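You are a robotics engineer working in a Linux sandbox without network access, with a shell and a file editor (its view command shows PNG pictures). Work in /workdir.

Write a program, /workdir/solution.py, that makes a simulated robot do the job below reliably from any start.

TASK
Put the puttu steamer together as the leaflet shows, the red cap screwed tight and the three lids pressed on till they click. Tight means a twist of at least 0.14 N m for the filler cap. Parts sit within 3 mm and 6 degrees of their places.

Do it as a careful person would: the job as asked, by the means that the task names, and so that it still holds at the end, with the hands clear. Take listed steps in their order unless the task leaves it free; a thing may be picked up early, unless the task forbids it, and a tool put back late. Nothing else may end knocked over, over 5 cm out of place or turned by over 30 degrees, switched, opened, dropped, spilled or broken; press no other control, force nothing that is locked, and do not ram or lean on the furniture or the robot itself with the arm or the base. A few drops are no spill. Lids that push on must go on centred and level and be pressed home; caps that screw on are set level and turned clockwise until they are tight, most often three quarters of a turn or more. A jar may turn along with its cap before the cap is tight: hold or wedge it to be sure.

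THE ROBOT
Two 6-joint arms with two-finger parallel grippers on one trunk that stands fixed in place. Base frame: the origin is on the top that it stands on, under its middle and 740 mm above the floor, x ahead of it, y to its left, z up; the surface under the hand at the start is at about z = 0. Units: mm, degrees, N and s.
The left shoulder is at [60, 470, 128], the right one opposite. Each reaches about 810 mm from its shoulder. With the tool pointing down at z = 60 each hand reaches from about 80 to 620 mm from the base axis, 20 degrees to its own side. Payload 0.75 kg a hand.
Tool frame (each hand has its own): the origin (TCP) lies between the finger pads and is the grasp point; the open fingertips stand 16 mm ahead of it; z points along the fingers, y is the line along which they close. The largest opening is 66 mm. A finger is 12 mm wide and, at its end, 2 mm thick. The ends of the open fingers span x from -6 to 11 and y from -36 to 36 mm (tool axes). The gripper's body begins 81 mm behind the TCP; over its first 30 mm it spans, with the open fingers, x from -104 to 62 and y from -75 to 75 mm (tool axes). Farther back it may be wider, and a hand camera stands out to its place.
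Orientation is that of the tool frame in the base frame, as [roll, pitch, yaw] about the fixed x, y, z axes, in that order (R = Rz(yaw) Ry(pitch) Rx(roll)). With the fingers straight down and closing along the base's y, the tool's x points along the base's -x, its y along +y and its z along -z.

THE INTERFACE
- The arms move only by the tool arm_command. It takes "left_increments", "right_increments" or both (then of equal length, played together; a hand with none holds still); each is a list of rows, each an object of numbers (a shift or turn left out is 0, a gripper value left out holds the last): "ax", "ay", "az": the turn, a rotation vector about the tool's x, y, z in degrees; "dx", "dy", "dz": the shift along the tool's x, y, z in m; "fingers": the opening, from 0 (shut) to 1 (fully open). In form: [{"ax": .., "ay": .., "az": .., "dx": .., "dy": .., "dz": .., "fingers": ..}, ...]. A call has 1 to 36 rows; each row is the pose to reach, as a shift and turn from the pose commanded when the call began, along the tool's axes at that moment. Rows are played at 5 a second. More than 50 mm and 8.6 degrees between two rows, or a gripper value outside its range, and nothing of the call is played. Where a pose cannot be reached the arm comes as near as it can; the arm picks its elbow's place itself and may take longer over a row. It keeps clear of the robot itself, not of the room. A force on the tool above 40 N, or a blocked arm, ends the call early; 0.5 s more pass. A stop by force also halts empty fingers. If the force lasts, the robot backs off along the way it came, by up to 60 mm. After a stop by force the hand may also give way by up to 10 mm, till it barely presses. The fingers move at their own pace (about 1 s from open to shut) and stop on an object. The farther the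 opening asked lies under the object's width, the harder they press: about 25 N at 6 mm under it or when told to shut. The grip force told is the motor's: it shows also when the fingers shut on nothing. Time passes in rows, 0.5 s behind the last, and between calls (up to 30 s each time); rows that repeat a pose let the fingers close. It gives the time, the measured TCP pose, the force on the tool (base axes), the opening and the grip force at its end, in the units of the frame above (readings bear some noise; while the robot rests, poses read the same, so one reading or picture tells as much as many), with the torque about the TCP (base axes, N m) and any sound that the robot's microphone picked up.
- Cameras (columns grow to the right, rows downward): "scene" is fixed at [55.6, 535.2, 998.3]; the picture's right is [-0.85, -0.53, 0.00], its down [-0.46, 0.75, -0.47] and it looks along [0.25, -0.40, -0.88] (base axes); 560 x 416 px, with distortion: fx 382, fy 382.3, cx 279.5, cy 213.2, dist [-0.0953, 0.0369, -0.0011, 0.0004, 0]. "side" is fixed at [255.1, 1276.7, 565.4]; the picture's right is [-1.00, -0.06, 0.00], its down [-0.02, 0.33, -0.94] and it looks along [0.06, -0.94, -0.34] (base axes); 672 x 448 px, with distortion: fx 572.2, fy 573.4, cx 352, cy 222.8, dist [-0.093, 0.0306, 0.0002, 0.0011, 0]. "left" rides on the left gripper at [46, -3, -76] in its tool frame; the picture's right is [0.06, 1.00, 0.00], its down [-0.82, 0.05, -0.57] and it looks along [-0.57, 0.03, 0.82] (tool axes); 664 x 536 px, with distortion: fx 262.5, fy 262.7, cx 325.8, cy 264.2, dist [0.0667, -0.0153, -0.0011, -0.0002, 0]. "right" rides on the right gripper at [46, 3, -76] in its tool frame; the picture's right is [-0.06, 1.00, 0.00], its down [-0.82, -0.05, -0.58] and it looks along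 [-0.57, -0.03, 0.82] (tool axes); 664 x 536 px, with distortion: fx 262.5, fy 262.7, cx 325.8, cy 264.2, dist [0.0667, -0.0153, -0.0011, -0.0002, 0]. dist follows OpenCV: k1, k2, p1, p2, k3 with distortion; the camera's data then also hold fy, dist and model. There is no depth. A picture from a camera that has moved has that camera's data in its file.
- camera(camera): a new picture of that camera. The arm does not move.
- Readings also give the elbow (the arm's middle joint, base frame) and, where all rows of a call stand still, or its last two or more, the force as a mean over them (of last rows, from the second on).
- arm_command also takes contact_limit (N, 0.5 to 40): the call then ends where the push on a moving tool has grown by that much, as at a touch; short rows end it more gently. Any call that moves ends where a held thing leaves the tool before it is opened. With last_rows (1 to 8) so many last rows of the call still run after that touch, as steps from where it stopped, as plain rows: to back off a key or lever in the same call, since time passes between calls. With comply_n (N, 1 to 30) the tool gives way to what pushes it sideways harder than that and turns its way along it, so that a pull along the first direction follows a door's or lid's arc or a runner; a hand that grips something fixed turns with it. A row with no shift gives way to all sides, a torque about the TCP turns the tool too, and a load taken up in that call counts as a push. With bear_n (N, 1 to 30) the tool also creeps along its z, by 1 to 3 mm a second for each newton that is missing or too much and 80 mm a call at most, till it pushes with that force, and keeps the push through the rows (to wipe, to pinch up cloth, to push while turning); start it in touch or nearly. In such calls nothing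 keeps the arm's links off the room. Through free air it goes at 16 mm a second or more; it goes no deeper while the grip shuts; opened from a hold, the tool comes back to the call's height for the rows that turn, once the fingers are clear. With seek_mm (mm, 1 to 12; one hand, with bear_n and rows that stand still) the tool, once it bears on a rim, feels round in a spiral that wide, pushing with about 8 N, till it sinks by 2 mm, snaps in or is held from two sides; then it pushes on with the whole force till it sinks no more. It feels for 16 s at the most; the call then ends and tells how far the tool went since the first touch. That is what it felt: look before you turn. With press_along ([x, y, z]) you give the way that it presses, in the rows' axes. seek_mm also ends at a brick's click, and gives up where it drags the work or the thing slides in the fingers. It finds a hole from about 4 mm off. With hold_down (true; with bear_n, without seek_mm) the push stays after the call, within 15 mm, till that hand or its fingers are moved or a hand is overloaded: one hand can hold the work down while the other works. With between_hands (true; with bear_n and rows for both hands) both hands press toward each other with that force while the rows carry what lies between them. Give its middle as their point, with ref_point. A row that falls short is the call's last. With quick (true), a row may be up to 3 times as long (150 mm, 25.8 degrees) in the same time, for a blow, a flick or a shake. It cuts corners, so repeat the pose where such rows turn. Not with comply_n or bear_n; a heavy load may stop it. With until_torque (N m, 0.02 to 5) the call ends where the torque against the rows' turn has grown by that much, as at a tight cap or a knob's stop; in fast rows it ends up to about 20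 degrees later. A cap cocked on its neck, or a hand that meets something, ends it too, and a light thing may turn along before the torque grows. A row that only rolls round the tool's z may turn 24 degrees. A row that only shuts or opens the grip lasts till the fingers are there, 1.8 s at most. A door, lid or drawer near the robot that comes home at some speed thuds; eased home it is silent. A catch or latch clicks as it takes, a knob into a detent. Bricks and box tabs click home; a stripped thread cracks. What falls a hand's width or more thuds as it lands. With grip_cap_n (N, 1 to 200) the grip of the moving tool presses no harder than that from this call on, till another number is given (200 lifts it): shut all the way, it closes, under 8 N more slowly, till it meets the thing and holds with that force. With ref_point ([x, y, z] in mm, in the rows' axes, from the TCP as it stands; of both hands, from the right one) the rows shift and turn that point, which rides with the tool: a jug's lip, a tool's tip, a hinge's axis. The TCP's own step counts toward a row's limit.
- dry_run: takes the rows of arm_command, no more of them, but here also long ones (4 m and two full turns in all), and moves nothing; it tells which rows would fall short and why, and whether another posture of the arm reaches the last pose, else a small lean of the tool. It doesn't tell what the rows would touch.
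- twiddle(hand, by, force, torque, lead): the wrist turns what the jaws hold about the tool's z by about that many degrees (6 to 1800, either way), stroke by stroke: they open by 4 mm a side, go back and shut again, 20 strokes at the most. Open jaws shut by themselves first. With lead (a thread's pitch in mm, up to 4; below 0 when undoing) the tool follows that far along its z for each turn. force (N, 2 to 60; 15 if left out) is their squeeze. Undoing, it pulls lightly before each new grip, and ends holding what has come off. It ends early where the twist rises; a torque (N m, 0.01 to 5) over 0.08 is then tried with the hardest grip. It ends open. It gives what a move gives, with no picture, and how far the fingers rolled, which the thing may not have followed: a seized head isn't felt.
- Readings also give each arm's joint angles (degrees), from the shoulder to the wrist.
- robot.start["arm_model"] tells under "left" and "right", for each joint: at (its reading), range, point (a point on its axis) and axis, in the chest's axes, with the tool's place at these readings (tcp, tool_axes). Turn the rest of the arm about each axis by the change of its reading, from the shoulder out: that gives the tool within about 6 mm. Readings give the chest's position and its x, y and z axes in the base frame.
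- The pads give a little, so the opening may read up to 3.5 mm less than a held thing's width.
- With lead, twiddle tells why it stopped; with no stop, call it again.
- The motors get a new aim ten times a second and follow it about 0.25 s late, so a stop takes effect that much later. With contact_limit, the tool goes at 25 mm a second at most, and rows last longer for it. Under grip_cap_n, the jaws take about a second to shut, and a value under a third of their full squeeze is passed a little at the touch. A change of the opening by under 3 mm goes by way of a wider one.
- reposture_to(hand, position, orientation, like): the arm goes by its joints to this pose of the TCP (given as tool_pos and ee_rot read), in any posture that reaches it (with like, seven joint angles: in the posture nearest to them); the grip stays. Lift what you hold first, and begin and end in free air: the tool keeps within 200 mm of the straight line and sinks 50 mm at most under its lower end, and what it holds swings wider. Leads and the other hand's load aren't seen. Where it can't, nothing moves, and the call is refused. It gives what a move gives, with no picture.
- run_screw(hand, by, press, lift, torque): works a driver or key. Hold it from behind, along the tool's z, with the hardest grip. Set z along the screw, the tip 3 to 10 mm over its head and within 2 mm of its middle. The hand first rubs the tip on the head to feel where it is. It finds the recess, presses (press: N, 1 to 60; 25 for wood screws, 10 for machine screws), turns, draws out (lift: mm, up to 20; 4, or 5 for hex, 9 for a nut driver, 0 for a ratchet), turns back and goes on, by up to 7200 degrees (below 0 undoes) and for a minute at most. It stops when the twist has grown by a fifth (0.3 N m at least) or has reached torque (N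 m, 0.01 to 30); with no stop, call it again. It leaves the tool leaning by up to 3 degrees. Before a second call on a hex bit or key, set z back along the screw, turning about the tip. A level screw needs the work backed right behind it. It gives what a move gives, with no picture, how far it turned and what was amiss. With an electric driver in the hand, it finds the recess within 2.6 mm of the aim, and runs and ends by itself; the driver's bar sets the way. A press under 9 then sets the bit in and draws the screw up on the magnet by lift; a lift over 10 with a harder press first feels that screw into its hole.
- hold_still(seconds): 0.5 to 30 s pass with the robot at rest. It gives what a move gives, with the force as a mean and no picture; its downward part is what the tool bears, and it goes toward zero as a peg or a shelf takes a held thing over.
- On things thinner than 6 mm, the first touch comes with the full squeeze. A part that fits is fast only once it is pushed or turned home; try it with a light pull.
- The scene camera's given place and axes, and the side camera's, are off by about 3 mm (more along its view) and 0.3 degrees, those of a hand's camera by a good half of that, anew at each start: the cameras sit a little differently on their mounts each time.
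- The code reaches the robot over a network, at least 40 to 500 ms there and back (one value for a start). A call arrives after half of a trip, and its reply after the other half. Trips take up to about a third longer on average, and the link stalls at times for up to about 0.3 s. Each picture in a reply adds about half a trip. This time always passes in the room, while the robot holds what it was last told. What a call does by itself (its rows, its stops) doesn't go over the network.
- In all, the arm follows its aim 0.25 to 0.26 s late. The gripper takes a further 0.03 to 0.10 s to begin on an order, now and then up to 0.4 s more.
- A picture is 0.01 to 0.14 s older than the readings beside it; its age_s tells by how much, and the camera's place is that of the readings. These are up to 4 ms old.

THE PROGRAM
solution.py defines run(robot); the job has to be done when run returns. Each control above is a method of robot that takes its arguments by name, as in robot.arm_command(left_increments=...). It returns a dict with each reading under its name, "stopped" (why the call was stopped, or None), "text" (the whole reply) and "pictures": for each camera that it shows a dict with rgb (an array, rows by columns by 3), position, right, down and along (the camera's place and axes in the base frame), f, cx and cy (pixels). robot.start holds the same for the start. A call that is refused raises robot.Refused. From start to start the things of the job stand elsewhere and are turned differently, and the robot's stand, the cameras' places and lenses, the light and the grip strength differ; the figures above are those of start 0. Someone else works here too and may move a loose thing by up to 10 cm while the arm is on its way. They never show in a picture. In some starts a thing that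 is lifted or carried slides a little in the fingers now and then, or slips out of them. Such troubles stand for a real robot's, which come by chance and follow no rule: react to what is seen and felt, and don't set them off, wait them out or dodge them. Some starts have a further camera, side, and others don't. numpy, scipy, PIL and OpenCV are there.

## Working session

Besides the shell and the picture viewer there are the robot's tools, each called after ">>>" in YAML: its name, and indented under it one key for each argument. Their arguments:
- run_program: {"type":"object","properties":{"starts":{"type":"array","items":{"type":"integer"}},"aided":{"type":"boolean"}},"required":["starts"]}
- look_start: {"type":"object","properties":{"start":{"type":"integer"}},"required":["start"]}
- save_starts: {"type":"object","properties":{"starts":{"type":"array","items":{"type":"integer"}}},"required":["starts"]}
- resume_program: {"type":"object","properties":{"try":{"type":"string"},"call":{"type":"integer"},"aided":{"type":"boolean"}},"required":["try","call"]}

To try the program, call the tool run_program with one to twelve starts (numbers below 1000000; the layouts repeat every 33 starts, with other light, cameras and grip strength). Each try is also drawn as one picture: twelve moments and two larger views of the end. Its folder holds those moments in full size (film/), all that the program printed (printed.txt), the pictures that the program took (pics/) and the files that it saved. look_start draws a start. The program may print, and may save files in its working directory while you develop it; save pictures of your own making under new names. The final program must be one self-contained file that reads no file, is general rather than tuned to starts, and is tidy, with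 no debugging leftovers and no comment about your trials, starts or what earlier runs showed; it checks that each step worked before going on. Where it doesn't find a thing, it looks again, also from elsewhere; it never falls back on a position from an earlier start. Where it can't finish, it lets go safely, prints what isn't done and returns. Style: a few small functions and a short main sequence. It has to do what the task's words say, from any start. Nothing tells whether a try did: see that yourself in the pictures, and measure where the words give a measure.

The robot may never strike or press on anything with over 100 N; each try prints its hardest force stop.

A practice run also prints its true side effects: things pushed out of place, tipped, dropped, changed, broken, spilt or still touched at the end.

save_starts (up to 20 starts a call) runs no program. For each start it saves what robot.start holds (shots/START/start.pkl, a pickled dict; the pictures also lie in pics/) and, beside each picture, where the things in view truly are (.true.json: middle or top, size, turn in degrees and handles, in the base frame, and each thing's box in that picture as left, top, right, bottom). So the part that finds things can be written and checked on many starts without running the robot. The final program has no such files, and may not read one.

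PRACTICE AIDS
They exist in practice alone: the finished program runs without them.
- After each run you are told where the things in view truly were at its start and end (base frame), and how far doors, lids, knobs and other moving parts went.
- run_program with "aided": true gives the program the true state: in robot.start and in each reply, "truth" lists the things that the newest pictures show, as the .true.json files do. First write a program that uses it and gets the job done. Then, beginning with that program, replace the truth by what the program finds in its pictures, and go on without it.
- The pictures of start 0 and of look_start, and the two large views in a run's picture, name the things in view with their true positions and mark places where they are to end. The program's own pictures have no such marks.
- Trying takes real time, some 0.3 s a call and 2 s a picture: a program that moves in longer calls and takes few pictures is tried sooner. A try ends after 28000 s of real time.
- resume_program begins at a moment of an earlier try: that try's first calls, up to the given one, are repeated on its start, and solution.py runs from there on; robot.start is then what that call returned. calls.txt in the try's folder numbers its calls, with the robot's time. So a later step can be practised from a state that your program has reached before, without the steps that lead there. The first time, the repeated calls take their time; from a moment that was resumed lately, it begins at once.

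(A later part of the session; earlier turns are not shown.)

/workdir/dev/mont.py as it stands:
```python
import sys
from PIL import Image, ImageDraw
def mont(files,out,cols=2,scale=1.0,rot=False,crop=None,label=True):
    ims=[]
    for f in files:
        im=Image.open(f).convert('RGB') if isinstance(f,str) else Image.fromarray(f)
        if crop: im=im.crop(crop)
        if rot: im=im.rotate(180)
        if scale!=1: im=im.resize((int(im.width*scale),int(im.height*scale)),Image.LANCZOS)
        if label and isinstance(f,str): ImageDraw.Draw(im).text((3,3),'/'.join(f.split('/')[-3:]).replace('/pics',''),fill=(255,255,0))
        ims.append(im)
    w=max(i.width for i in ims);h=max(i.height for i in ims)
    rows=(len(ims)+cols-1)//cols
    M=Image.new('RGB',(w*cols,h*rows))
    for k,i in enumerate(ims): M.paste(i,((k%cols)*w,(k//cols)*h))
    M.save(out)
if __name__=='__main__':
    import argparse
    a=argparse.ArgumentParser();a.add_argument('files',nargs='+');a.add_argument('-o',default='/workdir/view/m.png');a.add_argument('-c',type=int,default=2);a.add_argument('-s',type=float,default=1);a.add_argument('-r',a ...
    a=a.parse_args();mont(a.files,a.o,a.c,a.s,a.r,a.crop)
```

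View /workdir/view/a.png

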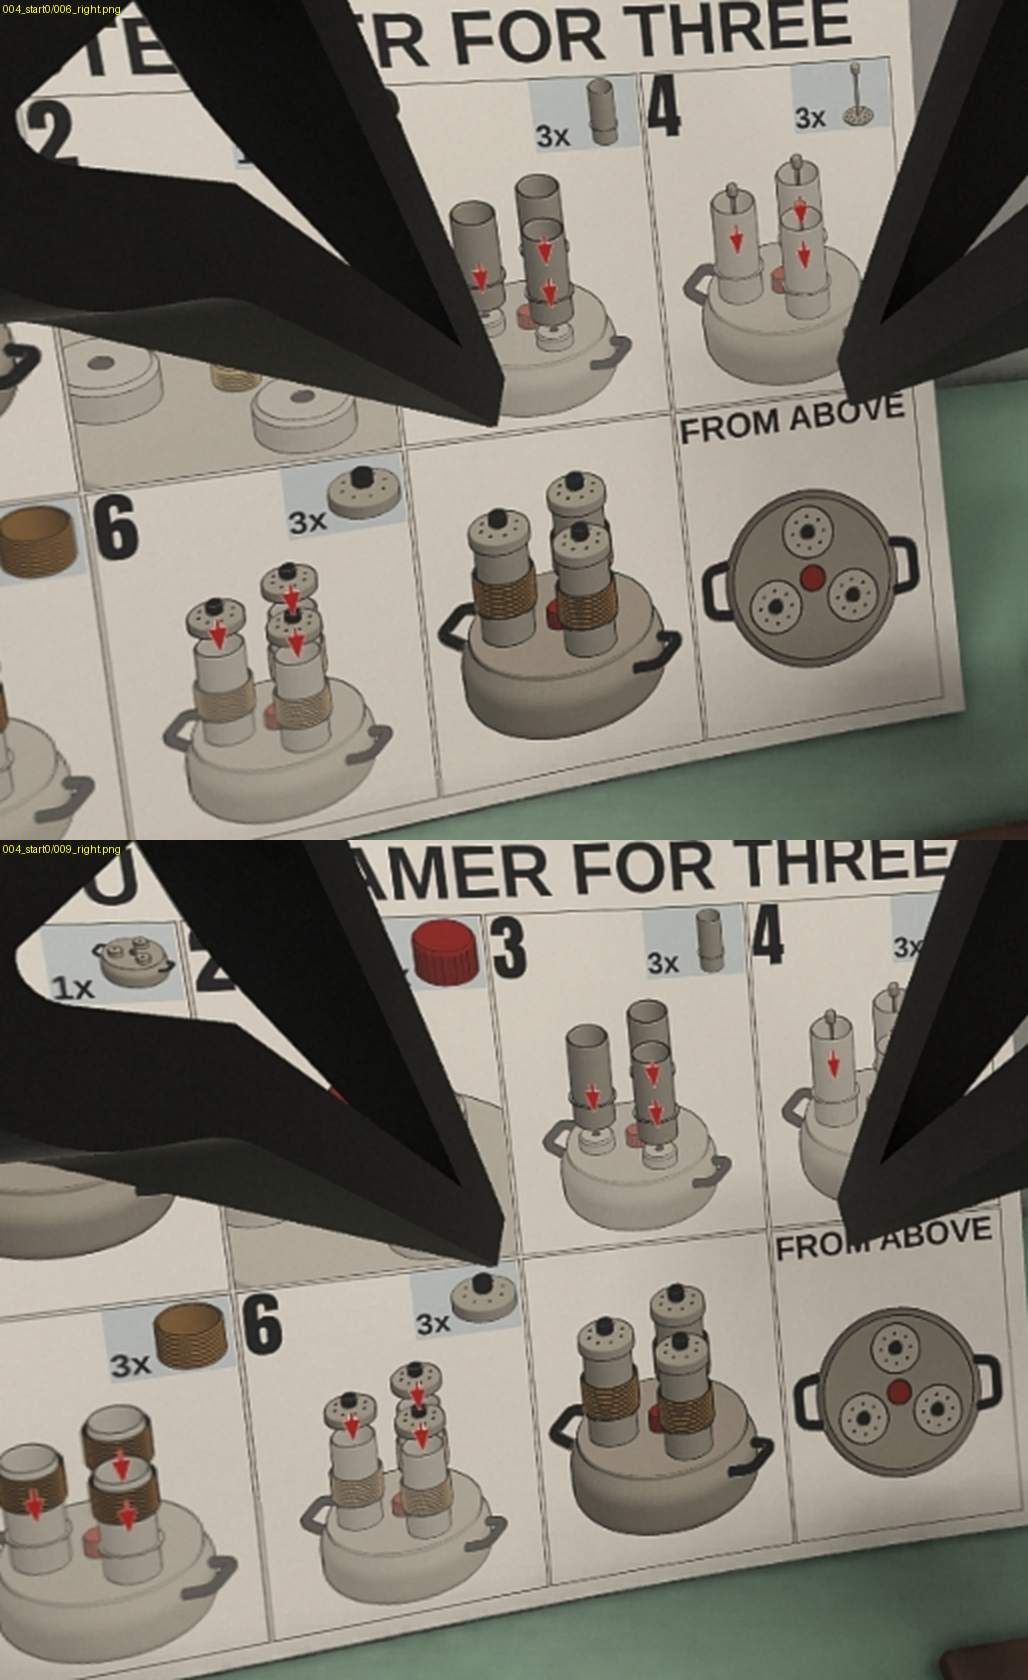

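```bash
cd /workdir; python3 dev/mont.py $(for i in $(seq 0 19); do echo shots/$i/pics/000_scene.png; done) -c 5 -s 0.68 -o view/a.png; python3 dev/mont.py $(for i in $(seq 0 19); do echo shots/$i/pics/000_left.png; done) -c 5 -s 0.58 -o view/b.png; python3 -c "
import pickle,numpy as np
np.set_printoptions(precision=3,suppress=True,linewidth=200)
for s in range(0,40,3):
    st=pickle.load(open(f'shots/{s}/start.pkl','rb'))
    p=st['pictures']
    print(s,[ (c,p[c]['rgb'].shape[:2],p[c]['f'],p[c]['position']) for c in ('scene','side')], p['left']['rgb'].shape,p['left']['f'],p['left']['cx'],p['left']['cy'],p['left']['dist'],p['right']['f'], st['arm_model']['left']['point'][1], st['chest position'])
"
```

```text
0 [('scene', (416, 560), 382.0, array([ 55.6, 535.2, 998.3])), ('side', (448, 672), 572.2, array([ 255.1, 1276.7,  565.4]))] (536, 664, 3) 262.5 325.8 264.2 [ 0.067 -0.015 -0.001 -0.     0.   ] 262.5 [60.0, 470.0, 0.0] [0.0, 0.1, 128.0]
3 [('scene', (416, 560), 475.5, array([-240.6,  687.3,  938.4])), ('side', (448, 672), 493.4, array([ 500.7, 1031.1,  480.8]))] (536, 664, 3) 262.5 325.8 264.2 [ 0.067 -0.015 -0.001 -0.     0.   ] 262.5 [60.0, 470.0, 0.0] [0.2, 0.0, 128.1]
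6 [('scene', (416, 560), 309.7, array([ 566.2, -579.7, 1002.8])), ('side', (448, 672), 519.8, array([-405. ,  681.8,  575.3]))] (536, 664, 3) 262.5 325.8 264.2 [ 0.067 -0.015 -0.001 -0.     0.   ] 262.5 [60.0, 470.0, 0.0] [-0.0, -0.1, 127.9]
9 [('scene', (416, 560), 402.6, array([-39. , 620.7, 855.2])), ('side', (448, 672), 503.9, array([539. , 829.5, 507.8]))] (536, 664, 3) 262.5 325.8 264.2 [ 0.067 -0.015 -0.001 -0.     0.   ] 262.5 [60.0, 470.0, 0.0] [0.2, -0.1, 127.9]
12 [('scene', (416, 560), 403.2, array([-141.5, -614.7,  881. ])), ('side', (448, 672), 536.4, array([ 68.9, 926. , 367.6]))] (536, 664, 3) 262.5 325.8 264.2 [ 0.067 -0.015 -0.001 -0.     0.   ] 262.5 [60.0, 470.0, 0.0] [0.0, -0.0, 128.0]
15 [('scene', (416, 560), 512.7, array([ 486.3, 1071.9, 1049.9])), ('side', (448, 672), 515.3, array([ 95.6, 972.4, 427.9]))] (536, 664, 3) 262.5 325.8 264.2 [ 0.067 -0.015 -0.001 -0.     0.   ] 262.5 [60.0, 470.0, 0.0] [0.0, 0.0, 127.9]
18 [('scene', (416, 560), 512.7, array([ 580. ,  980.7, 1170. ])), ('side', (448, 672), 572.2, array([ 17.5, 989.8, 383. ]))] (536, 664, 3) 262.5 325.8 264.2 [ 0.067 -0.015 -0.001 -0.     0.   ] 262.5 [60.0, 470.0, 0.0] [0.1, -0.1, 128.0]
21 [('scene', (416, 560), 440.8, array([ -55.8, -580. ,  994.3])), ('side', (448, 672), 572.2, array([ 387.9, 1250.1,  460.3]))] (536, 664, 3) 262.5 325.8 264.2 [ 0.067 -0.015 -0.001 -0.     0.   ] 262.5 [60.0, 470.0, 0.0] [0.0, 0.1, 128.0]
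24 [('scene', (416, 560), 405.3, array([-185.7, -465.7,  921.4])), ('side', (448, 672), 572.2, array([-311.2, 1578.2,  749.7]))] (536, 664, 3) 262.5 325.8 264.2 [ 0.067 -0.015 -0.001 -0.     0.   ] 262.5 [60.0, 470.0, 0.0] [0.2, 0.0, 128.0]
27 [('scene', (416, 560), 454.4, array([-165. , -400.9,  986.3])), ('side', (448, 672), 572.2, array([ 550.3, 1794.3,  843.1]))] (536, 664, 3) 262.5 325.8 264.2 [ 0.067 -0.015 -0.001 -0.     0.   ] 262.5 [60.0, 470.0, 0.0] [-0.1, 0.0, 128.0]
30 [('scene', (416, 560), 512.7, array([-433.6, 1240.1, 1016.3])), ('side', (448, 672), 572.2, array([ 363.2, 1203.8,  495.5]))] (536, 664, 3) 262.5 325.8 264.2 [ 0.067 -0.015 -0.001 -0.     0.   ] 262.5 [60.0, 470.0, 0.0] [-0.1, -0.1, 127.9]
33 [('scene', (416, 560), 512.7, array([-637.8, 1046.5, 1200.3])), ('side', (448, 672), 536.7, array([ 20. , 894.3, 447.1]))] (536, 664, 3) 262.5 325.8 264.2 [ 0.067 -0.015 -0.001 -0.     0.   ] 262.5 [60.0, 470.0, 0.0] [-0.1, 0.0, 128.0]
36 [('scene', (416, 560), 512.7, array([-184.9,  879.4, 1288. ])), ('side', (448, 672), 520.2, array([ 283.4, 1062.2,  514.2]))] (536, 664, 3) 262.5 325.8 264.2 [ 0.067 -0.015 -0.001 -0.     0.   ] 262.5 [60.0, 470.0, 0.0] [-0.2, 0.2, 127.9]
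39 [('scene', (416, 560), 512.7, array([-318.5,  831.3, 1114.4])), ('side', (448, 672), 487.9, array([560.8, 803.4, 610.7]))] (536, 664, 3) 262.5 325.8 264.2 [ 0.067 -0.015 -0.001 -0.     0.   ] 262.5 [60.0, 470.0, 0.0] [0.0, -0.1, 128.0]
```

View /workdir/view/a.png

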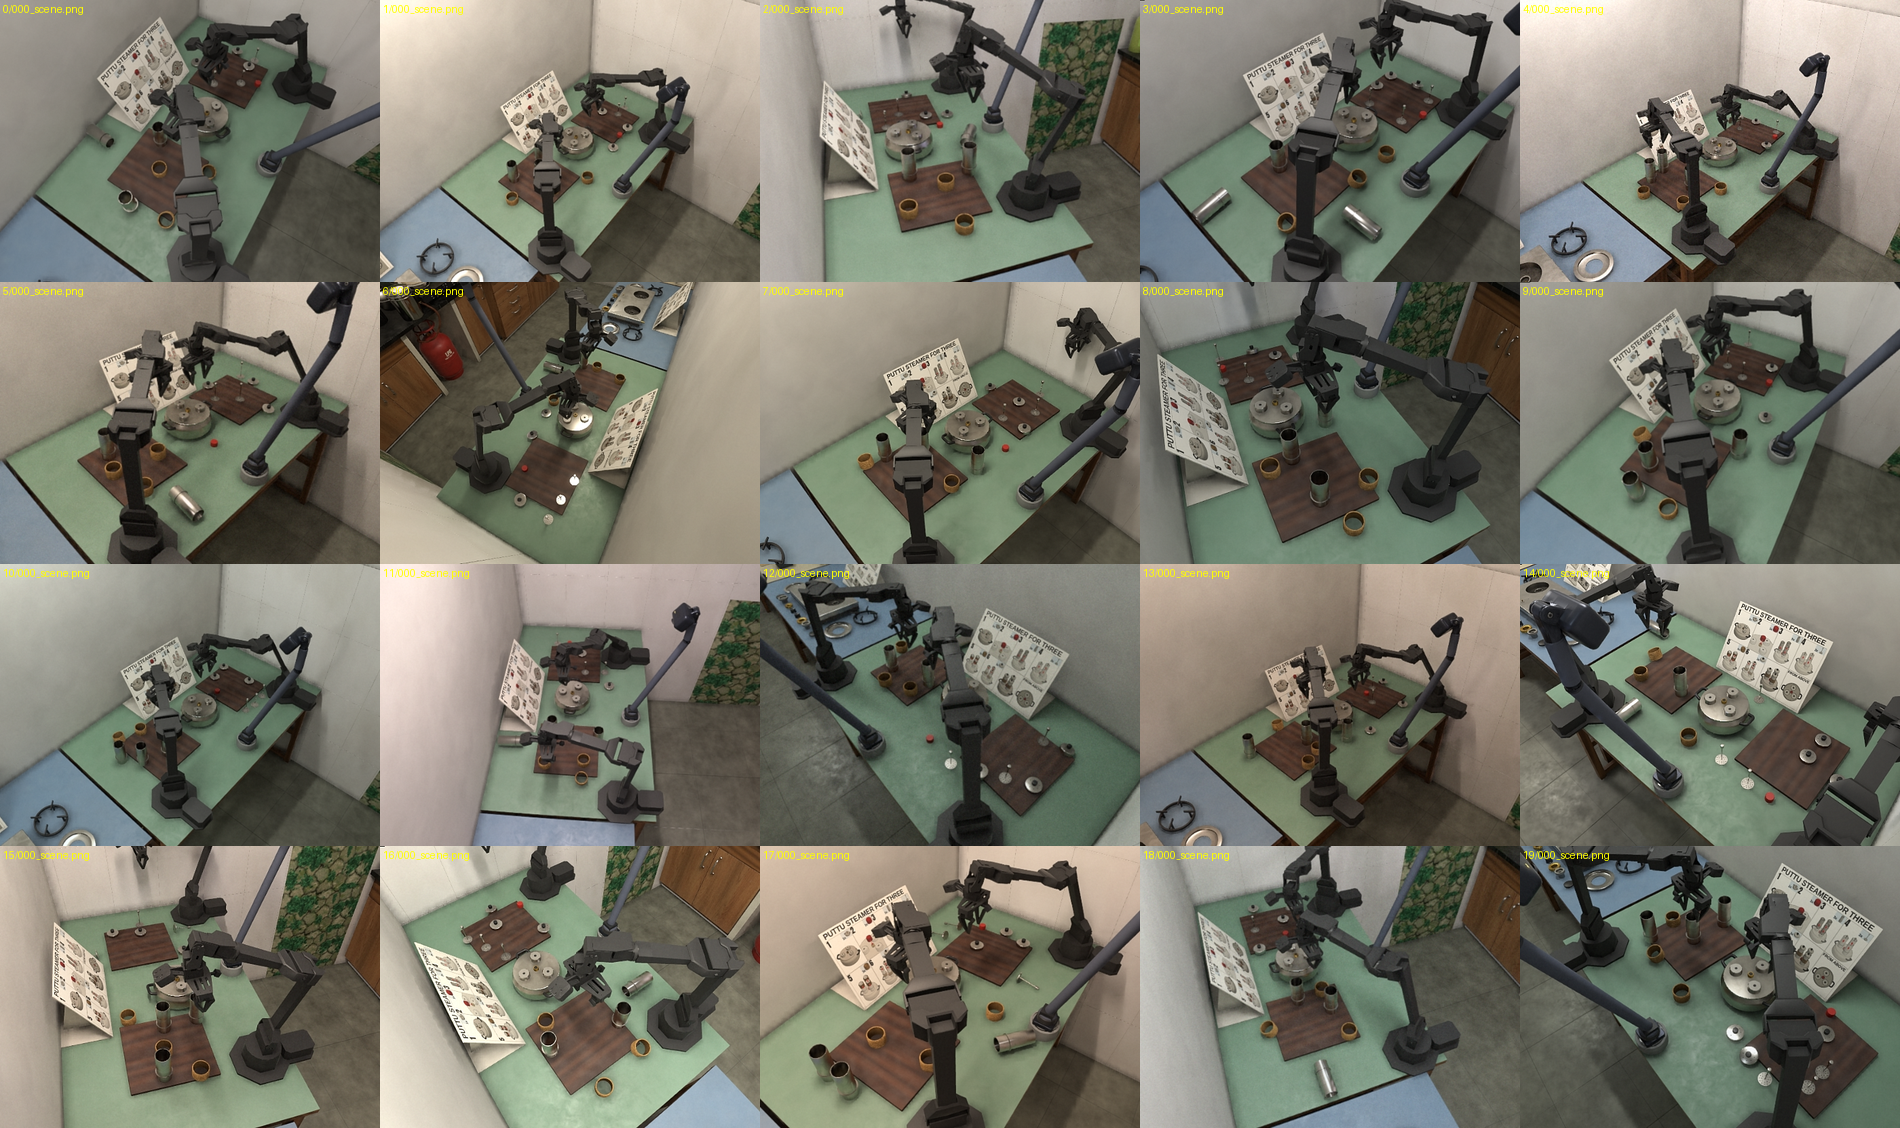

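View /workdir/view/b.png

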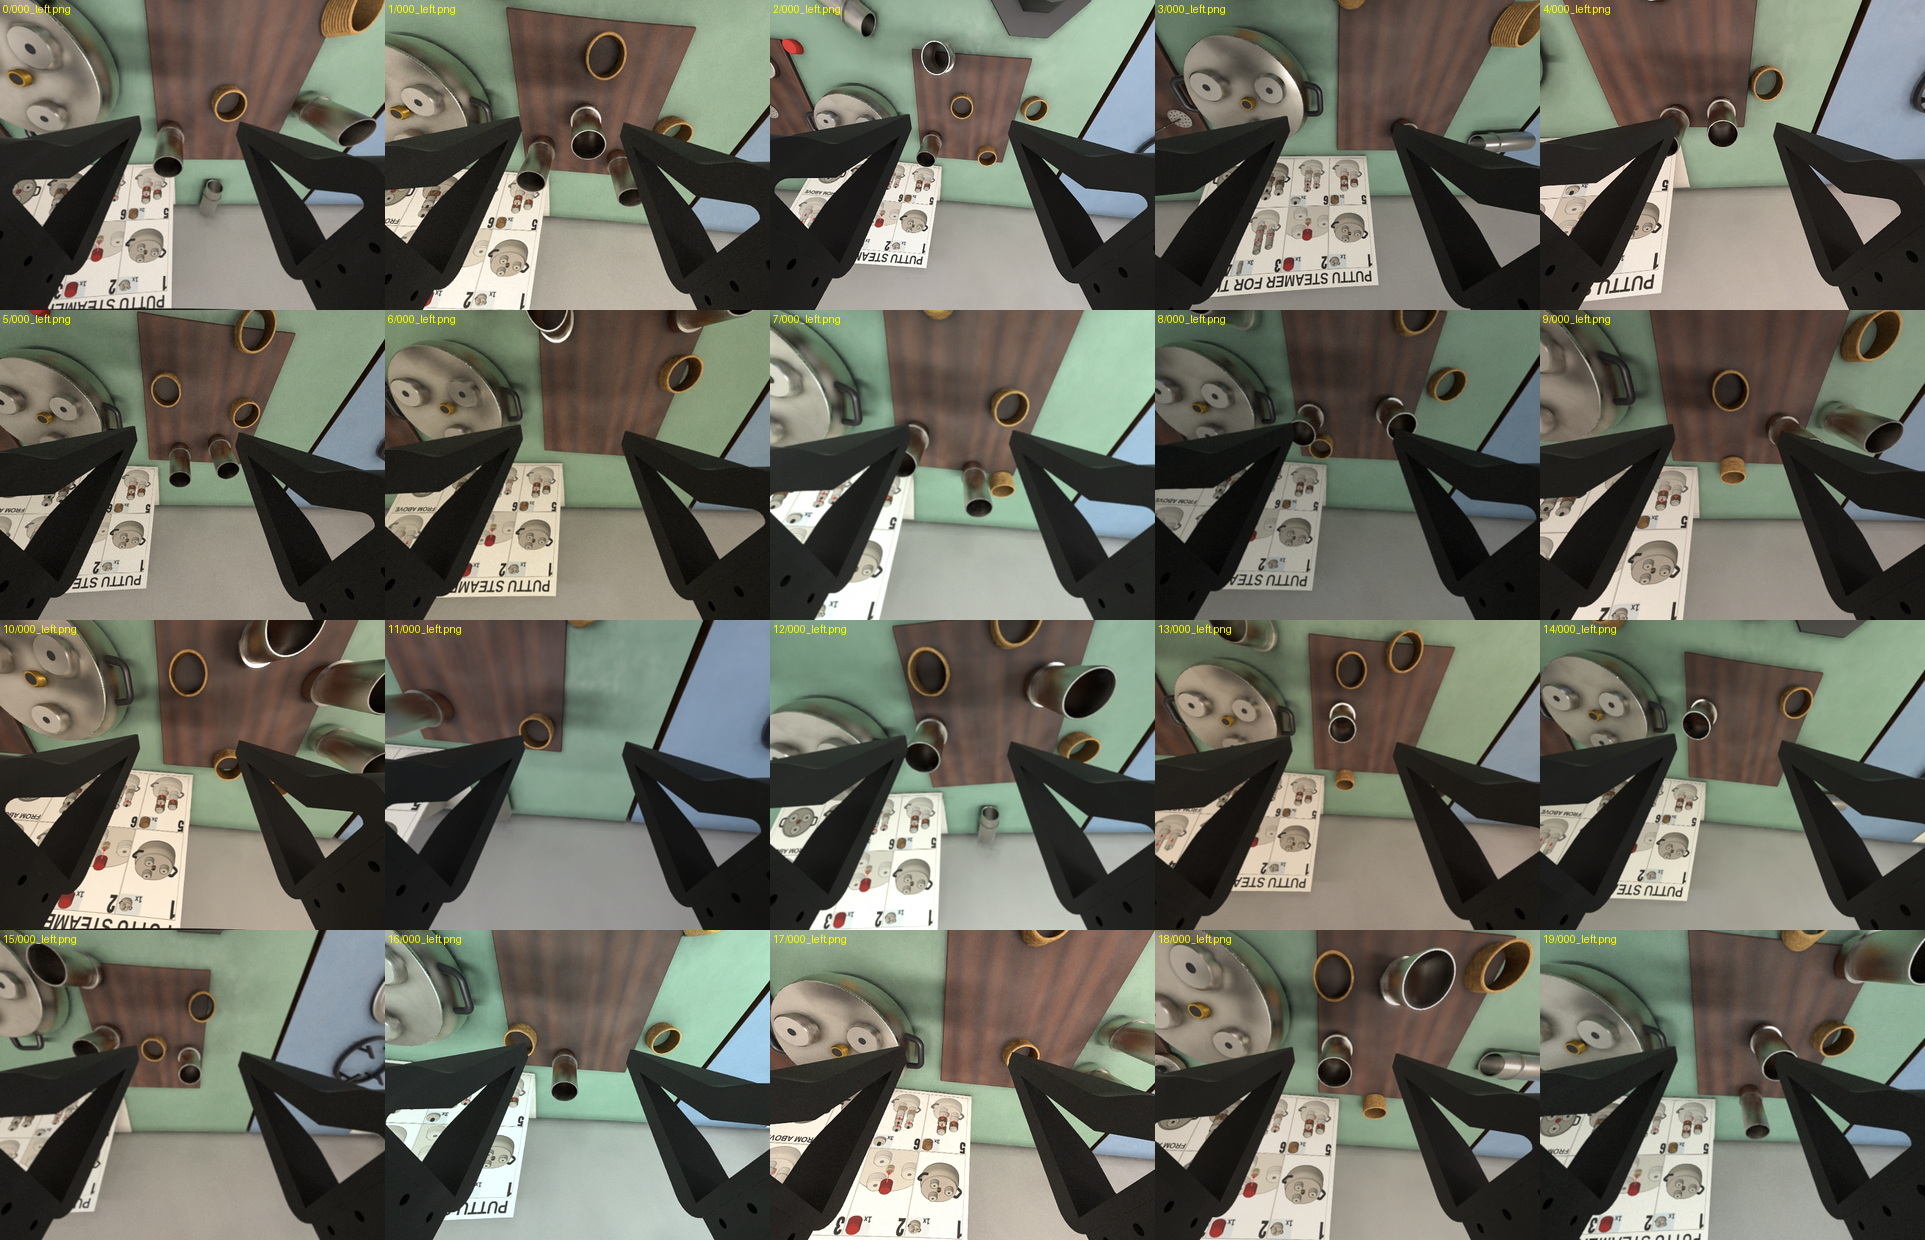

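```bash
cd /workdir; cat > solution.py <<'E'
import numpy as np, os, sys, pickle, time
from scipy.spatial.transform import Rotation as Rot

def pose(r, h):
    return np.array(r[h+'_tool_pos'], float), Rot.from_euler('xyz', r[h+'_ee_rot'], degrees=True).as_matrix()
def Rd(yaw=0, pitch=0, roll=0):
    return (Rot.from_euler('z', yaw, degrees=True)*Rot.from_euler('y', pitch, degrees=True)*Rot.from_euler('x', roll, degrees=True)).as_matrix() @ np.diag([-1., 1, -1])

def run(robot):
    log=[]
    st = {'r': robot.start}
    cmd={}
    def keep(kind,h,r,**k):
        log.append(dict(kind=kind,hand=h,r={a:b for a,b in r.items() if a!='pictures'},cmd=cmd.get(h),**k))
    keep('start',None,robot.start)
    def absolute(h,p,R):
        r=robot.reposture_to(hand=h,position=list(map(float,p)),orientation=list(map(float,Rot.from_matrix(R).as_euler('xyz',degrees=True))))
        cmd[h]=(np.array(p,float),R); st['r']=r; keep('abs',h,r)
        print(r['text'])
    def go(h, p, R, step=35):
        p0, R0 = cmd[h]
        d = R0.T @ (np.array(p) - p0)
        w = Rot.from_matrix(R0.T @ R).as_rotvec(degrees=True)
        n = int(max(1, np.ceil(np.linalg.norm(d)/step), np.ceil(np.linalg.norm(w)/7)))
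        rows = [dict(dx=d[0]*k/n/1000, dy=d[1]*k/n/1000, dz=d[2]*k/n/1000, ax=w[0]*k/n, ay=w[1]*k/n, az=w[2]*k/n) for k in range(1, n+1)]
        rows+=[rows[-1]]*2
        r = robot.arm_command(**{h+'_increments': rows})
        cmd[h]=(np.array(p,float),R); st['r'] = r; keep('go',h,r)
        if r['stopped'] or 'reach' in r['text']: print(h,p,r['stopped'],[l for l in r['text'].split('\n') if 'reach' in l])
        return r
    def shot(h):
        r = robot.camera(camera=h)
        log.append(dict(kind='pic',hand=h,r=log[-1]['r'],cmd=cmd[h],pic=r['pictures'][h],truth=r.get('truth')))
    rng=np.random.default_rng(1)
    absolute('left',[300,470,320],Rd()); absolute('right',[300,-470,320],Rd())
    for h,s in (('left',1),('right',-1)):
        pts=[]
        for y in (430,300,170,40,-70):
            for x in (180,280,380,450):
                if y<100 and x>400: x=330
                if y<100 and x<200: x=220
                pts.append((x,s*y))
        for x,y in pts+pts[::-2]:
            z=rng.uniform(190,290)
            base=np.degrees(np.arctan2(y-s*470,x-60))
            yaw=base*0.6+rng.uniform(-50,50)
            pitch,roll=(rng.uniform(-10,20),rng.uniform(-12,12)) if rng.random()<.5 else (0,0)
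            go(h,[x,y,z],Rd(yaw,pitch,roll)); shot(h)
        go(h,[300,s*200,300],Rd())
        for d in ([1,0,0],[0,1,0],[0,0,1]):
            p=cmd[h][0].copy()
            for k in [2,4,6,8,10,12,10,8,6,4,2,0,-2,-4,-6,-3,0]:
                go(h,p+np.array(d)*k,Rd())
        go(h,[300,s*470,320],Rd())
    pickle.dump(log,open('log.pkl','wb'))
E
```

```text
(no output)
```

>>> run_program:
  starts: [1,8,19]
  aided: true

```text
start 1: the program ran to its end; ended at 290 s after 228 calls; force stops 0; side effects: none; picture: runs/005_start1/film.png
truly, at the start (base frame, mm): puttu steamer middle [367.0, -94.0, 50.0], turned -93.0 degrees; puttu tube middle [448.0, 111.0, 75.0], turned -127.0 degrees; coir grip middle [264.0, 215.0, 32.0], turned -5.0 degrees; puttu tube middle [468.0, 290.0, 75.0], turned 63.0 degrees; stemmed sieve middle [333.0, -470.0, 56.0], turned -175.0 degrees; coir grip middle [386.0, 385.0, 20.0], turned 81.0 degrees; puttu tube middle [367.0, 198.0, 75.0], turned -91.0 degrees; stemmed sieve middle [341.0, -559.0, 44.0], turned -42.0 degrees; coir grip middle [178.0, 50.0, 20.0], turned -131.0 degrees; filler cap middle [221.0, -317.0, 22.0], turned 11.0 degrees; vented lid middle [218.0, -396.0, 28.0], turned 146.0 degrees; vented lid middle [417.0, -422.0, 28.0], turned 78.0 degrees; vented lid middle [200.0, -219.0, 16.0], turned 109.0 degrees; tube board middle [372.0, 205.0, 6.0], turned -90.0 degrees; sieve board middle [371.0, -392.0, 6.0], turned -90.0 degrees; steamer leaflet middle [647.0, -90.0, 133.0], turned -89.0 degrees
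truly, at the end (base frame, mm): puttu steamer middle [367.0, -94.0, 50.0], turned -93.0 degrees; puttu tube middle [448.0, 111.0, 75.0], turned -127.0 degrees; stemmed sieve middle [488.0, -525.0, 56.0], turned -42.0 degrees; coir grip middle [264.0, 215.0, 32.0], turned -5.0 degrees; puttu tube middle [468.0, 290.0, 75.0], turned 63.0 degrees; stemmed sieve middle [333.0, -470.0, 56.0], turned -175.0 degrees; coir grip middle [386.0, 385.0, 20.0], turned 81.0 degrees; puttu tube middle [367.0, 198.0, 75.0], turned -91.0 degrees; stemmed sieve middle [341.0, -559.0, 44.0], turned -42.0 degrees; coir grip middle [178.0, 50.0, 20.0], turned -131.0 degrees; filler cap middle [221.0, -317.0, 22.0], turned 11.0 degrees; vented lid middle [218.0, -396.0, 28.0], turned 146.0 degrees; vented lid middle [417.0, -422.0, 28.0], turned 78.0 degrees; vented lid middle [200.0, -219.0, 16.0], turned 109.0 degrees; sieve board middle [371.0, -392.0, 6.0], turned -90.0 degrees; tube board middle [372.0, 205.0, 6.0], turned -90.0 degrees
elbow: [17.9, 469.9, 431.0]
right_tool_pos: [312.3, -163.9, 246.7]
right_ee_rot: [-179.1, -0.8, -179.6]
right_ft_force: [0.2, -0.1, 0.0]
right_ft_torque: [-0.07, 0.07, -0.03]
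right_opening: 66.0
right_finger_force: 0.0
right_joint angles: [50.5, 8.4, 0.0, 75.9, 0.1, 97.0, 50.1]
right_elbow: [125.0, -391.0, 416.1]
chest position: [0.0, -0.1, 128.0]
chest axes: [[1.0, 0.0001, 0.0], [-0.0001, 1.0, 0.0], [0.0, 0.0, 1.0]]
clock: 3.6
left_tool_pos: [302.8, 469.0, 316.0]
left_ee_rot: [179.8, -0.7, -179.9]
left_ft_force: [5.0, 0.2, 3.1]
left_ft_torque: [0.03, -0.11, 0.08]
left_opening: 66.0
left_finger_force: 0.1
left_joint angles: [0.3, -19.2, 0.0, 92.8, -0.2, 107.2, 0.3]
left_elbow: [17.9, 469.9, 431.0]
right_tool_pos: [303.3, -469.1, 315.6]
right_ee_rot: [-180.0, -0.6, -179.9]
right_ft_force: [5.9, 0.5, 3.9]
right_ft_torque: [0.0, -0.11, -0.05]
right_opening: 66.0
right_finger_force: 0.1
right_joint angles: [0.2, -19.2, 0.0, 92.8, 0.0, 107.0, 0.0]
right_elbow: [18.0, -470.0, 430.8]
chest position: [0.0, -0.1, 128.0]
chest axes: [[1.0, -0.0001, 0.0], [0.0001, 1.0, 0.0], [0.0, 0.0, 1.0]]
left [380, 40, 254.5720895574948] None ['left hand out of reach, approached as far as the arm can: row 3 (row 3: the arm is stretched; short by 31.0 mm and 5.0 degrees)']
left [220, -70, 270.50548331450096] None ['left hand out of reach, approached as far as the arm can: row 4 (row 4: the arm is stretched; short by 5.0 mm and 2.0 degrees)']
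left [280, -70, 232.27169069454374] None ['left hand out of reach, approached as far as the arm can: row 1 (row 1: the arm is stretched; short by 12.0 mm and 6.0 degrees)']
left [380, -70, 272.6825329556721] None ['left hand out of reach, approached as far as the arm can: row 1 (row 1: the arm is stretched; short by 13.0 mm and 4.0 degrees)']
left [450, 170, 271.0274352106299] None ['left hand out of reach, approached as far as the arm can: row 7 (row 7: the arm is stretched; short by 11.0 mm and 2.0 degrees)']
left [450, 430, 248.65183268255313] None ['left hand out of reach, approached as far as the arm can: row 9 (row 9: the arm is stretched; short by 18.0 mm and 5.0 degrees)']
right [220, 70, 270.60357075271236] None ['right hand out of reach, approached as far as the arm can: row 2 (row 2: joint 5 at its end (1 is at the shoulder); short by 28.0 mm and 3.0 degrees)']
right [380, 70, 246.20515900997094] None ['right hand out of reach, approached as far as the arm can: row 2 (row 2: the arm is stretched; short by 32.0 mm and 3.0 degrees)']

start 8: the program ran to its end; ended at 357 s after 228 calls; force stops 0; side effects: none; picture: runs/005_start8/film.png
truly, at the start (base frame, mm): puttu steamer middle [372.0, 5.0, 50.0], turned -90.0 degrees; puttu tube middle [363.0, 375.0, 75.0], turned 117.0 degrees; stemmed sieve middle [512.0, -281.0, 56.0], turned -170.0 degrees; coir grip middle [310.0, 486.0, 20.0], turned 88.0 degrees; puttu tube middle [387.0, 201.0, 75.0], turned -99.0 degrees; stemmed sieve middle [415.0, -246.0, 56.0], turned 14.0 degrees; coir grip middle [207.0, 382.0, 32.0], turned 55.0 degrees; puttu tube middle [221.0, 91.0, 63.0], turned -16.0 degrees; stemmed sieve middle [500.0, -455.0, 44.0], turned 28.0 degrees;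 coir grip middle [466.0, 222.0, 32.0], turned -1.0 degrees; filler cap middle [501.0, -358.0, 22.0], turned -24.0 degrees; vented lid middle [349.0, -440.0, 25.0], turned 90.0 degrees; vented lid middle [172.0, -312.0, 16.0], turned -166.0 degrees; vented lid middle [266.0, -350.0, 28.0], turned -154.0 degrees; tube board middle [358.0, 302.0, 6.0], turned -89.0 degrees; sieve board middle [361.0, -287.0, 6.0], turned -90.0 degrees
truly, at the end (base frame, mm): puttu steamer middle [320.0, -3.0, 50.0], turned -89.0 degrees; puttu tube middle [363.0, 375.0, 75.0], turned 117.0 degrees; stemmed sieve middle [512.0, -281.0, 56.0], turned -170.0 degrees; coir grip middle [310.0, 486.0, 20.0], turned 88.0 degrees; puttu tube middle [387.0, 201.0, 75.0], turned -99.0 degrees; stemmed sieve middle [415.0, -246.0, 56.0], turned 14.0 degrees; coir grip middle [207.0, 382.0, 32.0], turned 55.0 degrees; puttu tube middle [221.0, 91.0, 63.0], turned -16.0 degrees; stemmed sieve middle [500.0, -455.0, 44.0], turned 28.0 degrees; coir grip middle [466.0, 222.0, 32.0], turned -1.0 degrees; filler cap middle [501.0, -358.0, 22.0], turned -24.0 degrees; vented lid middle [349.0, -440.0, 25.0], turned 90.0 degrees; vented lid middle [172.0, -312.0, 16.0], turned -166.0 degrees; vented lid middle [266.0, -350.0, 28.0], turned -154.0 degrees; sieve board middle [361.0, -287.0, 6.0], turned -90.0 degrees; tube board middle [358.0, 302.0, 6.0], turned -89.0 degrees
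07.3, 0.4]
left_elbow: [18.0, 470.0, 430.9]
right_tool_pos: [300.3, -469.7, 323.9]
right_ee_rot: [-179.8, -0.9, -180.0]
right_ft_force: [0.6, 0.6, 2.2]
right_ft_torque: [0.01, 0.05, 0.0]
right_opening: 66.1
right_finger_force: 0.1
right_joint angles: [0.2, -19.1, 0.0, 91.1, -0.2, 108.9, 0.1]
right_elbow: [18.0, -470.1, 430.8]
chest position: [0.0, -0.1, 128.0]
chest axes: [[1.0, 0.0, 0.0], [0.0, 1.0, 0.0], [0.0, 0.0, 1.0]]
clock: 2.8
left_tool_pos: [302.2, 468.9, 316.5]
left_ee_rot: [179.9, -0.7, -180.0]
left_ft_force: [5.2, -0.1, 3.0]
left_ft_torque: [0.05, -0.07, 0.09]
left_opening: 66.1
left_finger_force: 0.1
left_joint angles: [0.3, -19.3, 0.0, 92.7, -0.1, 107.3, 0.3]
left_elbow: [16.9, 470.1, 431.2]
right_tool_pos: [302.4, -469.8, 316.7]
right_ee_rot: [-179.8, -0.8, -180.0]
right_ft_force: [4.7, 1.2, 4.0]
right_ft_torque: [0.03, 0.07, -0.01]
right_opening: 66.1
right_finger_force: 0.0
right_joint angles: [0.2, -19.2, 0.0, 92.6, -0.2, 107.4, 0.1]
right_elbow: [18.0, -470.1, 430.8]
chest position: [0.0, -0.1, 128.0]
chest axes: [[1.0, 0.0, 0.0], [0.0, 1.0, 0.0], [0.0, 0.0, 1.0]]
left [380, 40, 254.5720895574948] None ['left hand out of reach, approached as far as the arm can: row 3 (row 3: the arm is stretched; short by 31.0 mm and 5.0 degrees)']
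left [220, -70, 270.50548331450096] None ['left hand out of reach, approached as far as the arm can: row 4 (row 4: the arm is stretched; short by 7.0 mm and 2.0 degrees)']
left [280, -70, 232.27169069454374] None ['left hand out of reach, approached as far as the arm can: row 1 (row 1: the arm is stretched; short by 12.0 mm and 6.0 degrees)']
left [380, -70, 272.6825329556721] None ['left hand out of reach, approached as far as the arm can: row 1 (row 1: the arm is stretched; short by 10.0 mm and 3.0 degrees)']
left [450, 170, 271.0274352106299] None ['left hand out of reach, approached as far as the arm can: row 7 (row 7: the arm is stretched; short by 7.0 mm and 1.0 degrees)']
left [450, 430, 248.65183268255313] None ['left hand out of reach, approached as far as the arm can: row 9 (row 9: the arm is stretched; short by 21.0 mm and 6.0 degrees)']
right [220, 70, 270.60357075271236] None ['right hand out of reach, approached as far as the arm can: row 2 (row 2: joint 5 at its end (1 is at the shoulder); short by 29.0 mm and 4.0 degrees)']
right [380, 70, 246.20515900997094] None ['right hand out of reach, approached as far as the arm can: row 2 (row 2: the arm is stretched; short by 33.0 mm and 3.0 degrees)']

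start 19: the program ran to its end; ended at 285 s after 228 calls; force stops 0; side effects: none; picture: runs/005_start19/film.png
truly, at the start (base frame, mm): puttu steamer middle [372.0, -45.0, 50.0], turned -90.0 degrees; puttu tube middle [508.0, 253.0, 75.0], turned 39.0 degrees; stemmed sieve middle [192.0, -317.0, 44.0], turned 40.0 degrees; coir grip middle [197.0, 280.0, 27.0], turned -61.0 degrees; puttu tube middle [234.0, 369.0, 75.0], turned -163.0 degrees; stemmed sieve middle [269.0, -417.0, 56.0], turned -176.0 degrees; coir grip middle [351.0, 387.0, 32.0], turned 145.0 degrees; puttu tube middle [358.0, 257.0, 75.0], turned -39.0 degrees; stemmed sieve middle [337.0, -414.0, 56.0], turned -21.0 degrees; coir grip middle [172.0, 79.0, 20.0], turned -138.0 degrees; filler cap middle [515.0, -297.0, 22.0], turned -98.0 degrees; vented lid middle [199.0, -235.0, 23.0], turned -65.0 degrees; vented lid middle [439.0, -337.0, 28.0], turned 167.0 degrees; vented lid middle [221.0, -147.0, 16.0], turned 90.0 degrees; tube board middle [373.0, 264.0, 6.0], turned -90.0 degrees; sieve board middle [372.0, -345.0, 6.0], turned -90.0 degrees
truly, at the end (base frame, mm): puttu steamer middle [372.0, -45.0, 50.0], turned -90.0 degrees; puttu tube middle [508.0, 253.0, 75.0], turned 39.0 degrees; stemmed sieve middle [192.0, -317.0, 44.0], turned 40.0 degrees; coir grip middle [197.0, 280.0, 27.0], turned -61.0 degrees; puttu tube middle [234.0, 369.0, 75.0], turned -163.0 degrees; stemmed sieve middle [269.0, -417.0, 56.0], turned -176.0 degrees; coir grip middle [351.0, 387.0, 32.0], turned 145.0 degrees; puttu tube middle [358.0, 257.0, 75.0], turned -39.0 degrees; stemmed sieve middle [337.0, -414.0, 56.0], turned -21.0 degrees; coir grip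 middle [172.0, 79.0, 20.0], turned -138.0 degrees; filler cap middle [515.0, -297.0, 22.0], turned -98.0 degrees; vented lid middle [199.0, -235.0, 23.0], turned -65.0 degrees; vented lid middle [445.0, -419.0, 28.0], turned 163.0 degrees; vented lid middle [221.0, -147.0, 16.0], turned 90.0 degrees; sieve board middle [372.0, -345.0, 6.0], turned -90.0 degrees; tube board middle [373.0, 264.0, 6.0], turned -90.0 degrees
.7, -179.8]
left_ft_force: [5.4, -1.3, 4.2]
left_ft_torque: [0.04, -0.1, 0.1]
left_opening: 65.9
left_finger_force: 0.0
left_joint angles: [0.3, -19.1, 0.0, 92.6, -0.2, 107.2, 0.5]
left_elbow: [18.1, 470.0, 430.9]
right_tool_pos: [336.4, -103.3, 245.8]
right_ee_rot: [-179.0, -0.8, -179.5]
right_ft_force: [-0.1, -1.5, -0.7]
right_ft_torque: [-0.03, 0.04, 0.01]
right_opening: 65.9
right_finger_force: 0.0
right_joint angles: [53.0, 22.6, 0.0, 55.3, 0.0, 103.4, 52.4]
right_elbow: [163.0, -333.9, 382.1]
chest position: [0.1, -0.1, 128.0]
chest axes: [[1.0, 0.0001, 0.0], [-0.0001, 1.0, 0.0], [0.0, 0.0, 1.0]]
clock: 3.6
left_tool_pos: [302.8, 469.0, 316.2]
left_ee_rot: [179.9, -0.8, -179.8]
left_ft_force: [5.1, -1.3, 3.0]
left_ft_torque: [-0.03, -0.07, 0.1]
left_opening: 65.9
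left_finger_force: 0.0
left_joint angles: [0.3, -19.1, 0.0, 92.7, -0.1, 107.3, 0.4]
left_elbow: [18.1, 470.0, 430.9]
right_tool_pos: [302.7, -469.3, 316.4]
right_ee_rot: [-179.9, -0.7, -179.9]
right_ft_force: [3.5, 2.1, 2.2]
right_ft_torque: [-0.08, -0.07, -0.06]
right_opening: 65.9
right_finger_force: 0.0
right_joint angles: [0.3, -19.2, 0.0, 92.7, -0.1, 107.2, 0.1]
right_elbow: [17.8, -470.1, 430.9]
chest position: [0.1, -0.1, 128.0]
chest axes: [[1.0, -0.0001, 0.0], [0.0001, 1.0, 0.0], [0.0, 0.0, 1.0]]
left [380, 40, 254.5720895574948] None ['left hand out of reach, approached as far as the arm can: row 3 (row 3: the arm is stretched; short by 31.0 mm and 5.0 degrees)']
left [220, -70, 270.50548331450096] None ['left hand out of reach, approached as far as the arm can: row 4 (row 4: the arm is stretched; short by 3.0 mm and 1.0 degrees)']
left [280, -70, 232.27169069454374] None ['left hand out of reach, approached as far as the arm can: row 1 (row 1: the arm is stretched; short by 11.0 mm and 5.0 degrees)']
left [380, -70, 272.6825329556721] None ['left hand out of reach, approached as far as the arm can: row 1 (row 1: the arm is stretched; short by 10.0 mm and 3.0 degrees)']
left [450, 430, 248.65183268255313] None ['left hand out of reach, approached as far as the arm can: row 9 (row 9: the arm is stretched; short by 22.0 mm and 7.0 degrees)']
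right [220, 70, 270.60357075271236] None ['right hand out of reach, approached as far as the arm can: row 2 (row 2: the arm is stretched; short by 28.0 mm and 3.0 degrees)']
right [380, 70, 246.20515900997094] None ['right hand out of reach, approached as far as the arm can: row 2 (row 2: the arm is stretched; short by 33.0 mm and 3.0 degrees)']
```

```bash
cd /workdir; ls runs; for d in runs/00[5-9]*; do stat -c '%y %n' $d/solution.py $d/log.pkl; done; df -h . | tail -1
```

```text
003_start2
004_start0
005_start1
005_start19
005_start8
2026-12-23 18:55:00.804380164 +0000 runs/005_start1/solution.py
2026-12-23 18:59:16.977707763 +0000 runs/005_start1/log.pkl
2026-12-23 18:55:00.022118230 +0000 runs/005_start19/solution.py
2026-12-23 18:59:12.753707608 +0000 runs/005_start19/log.pkl
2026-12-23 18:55:00.142015923 +0000 runs/005_start8/solution.py
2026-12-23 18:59:55.601709174 +0000 runs/005_start8/log.pkl
/dev/vda        252G  1.9G   80G   3% /
```

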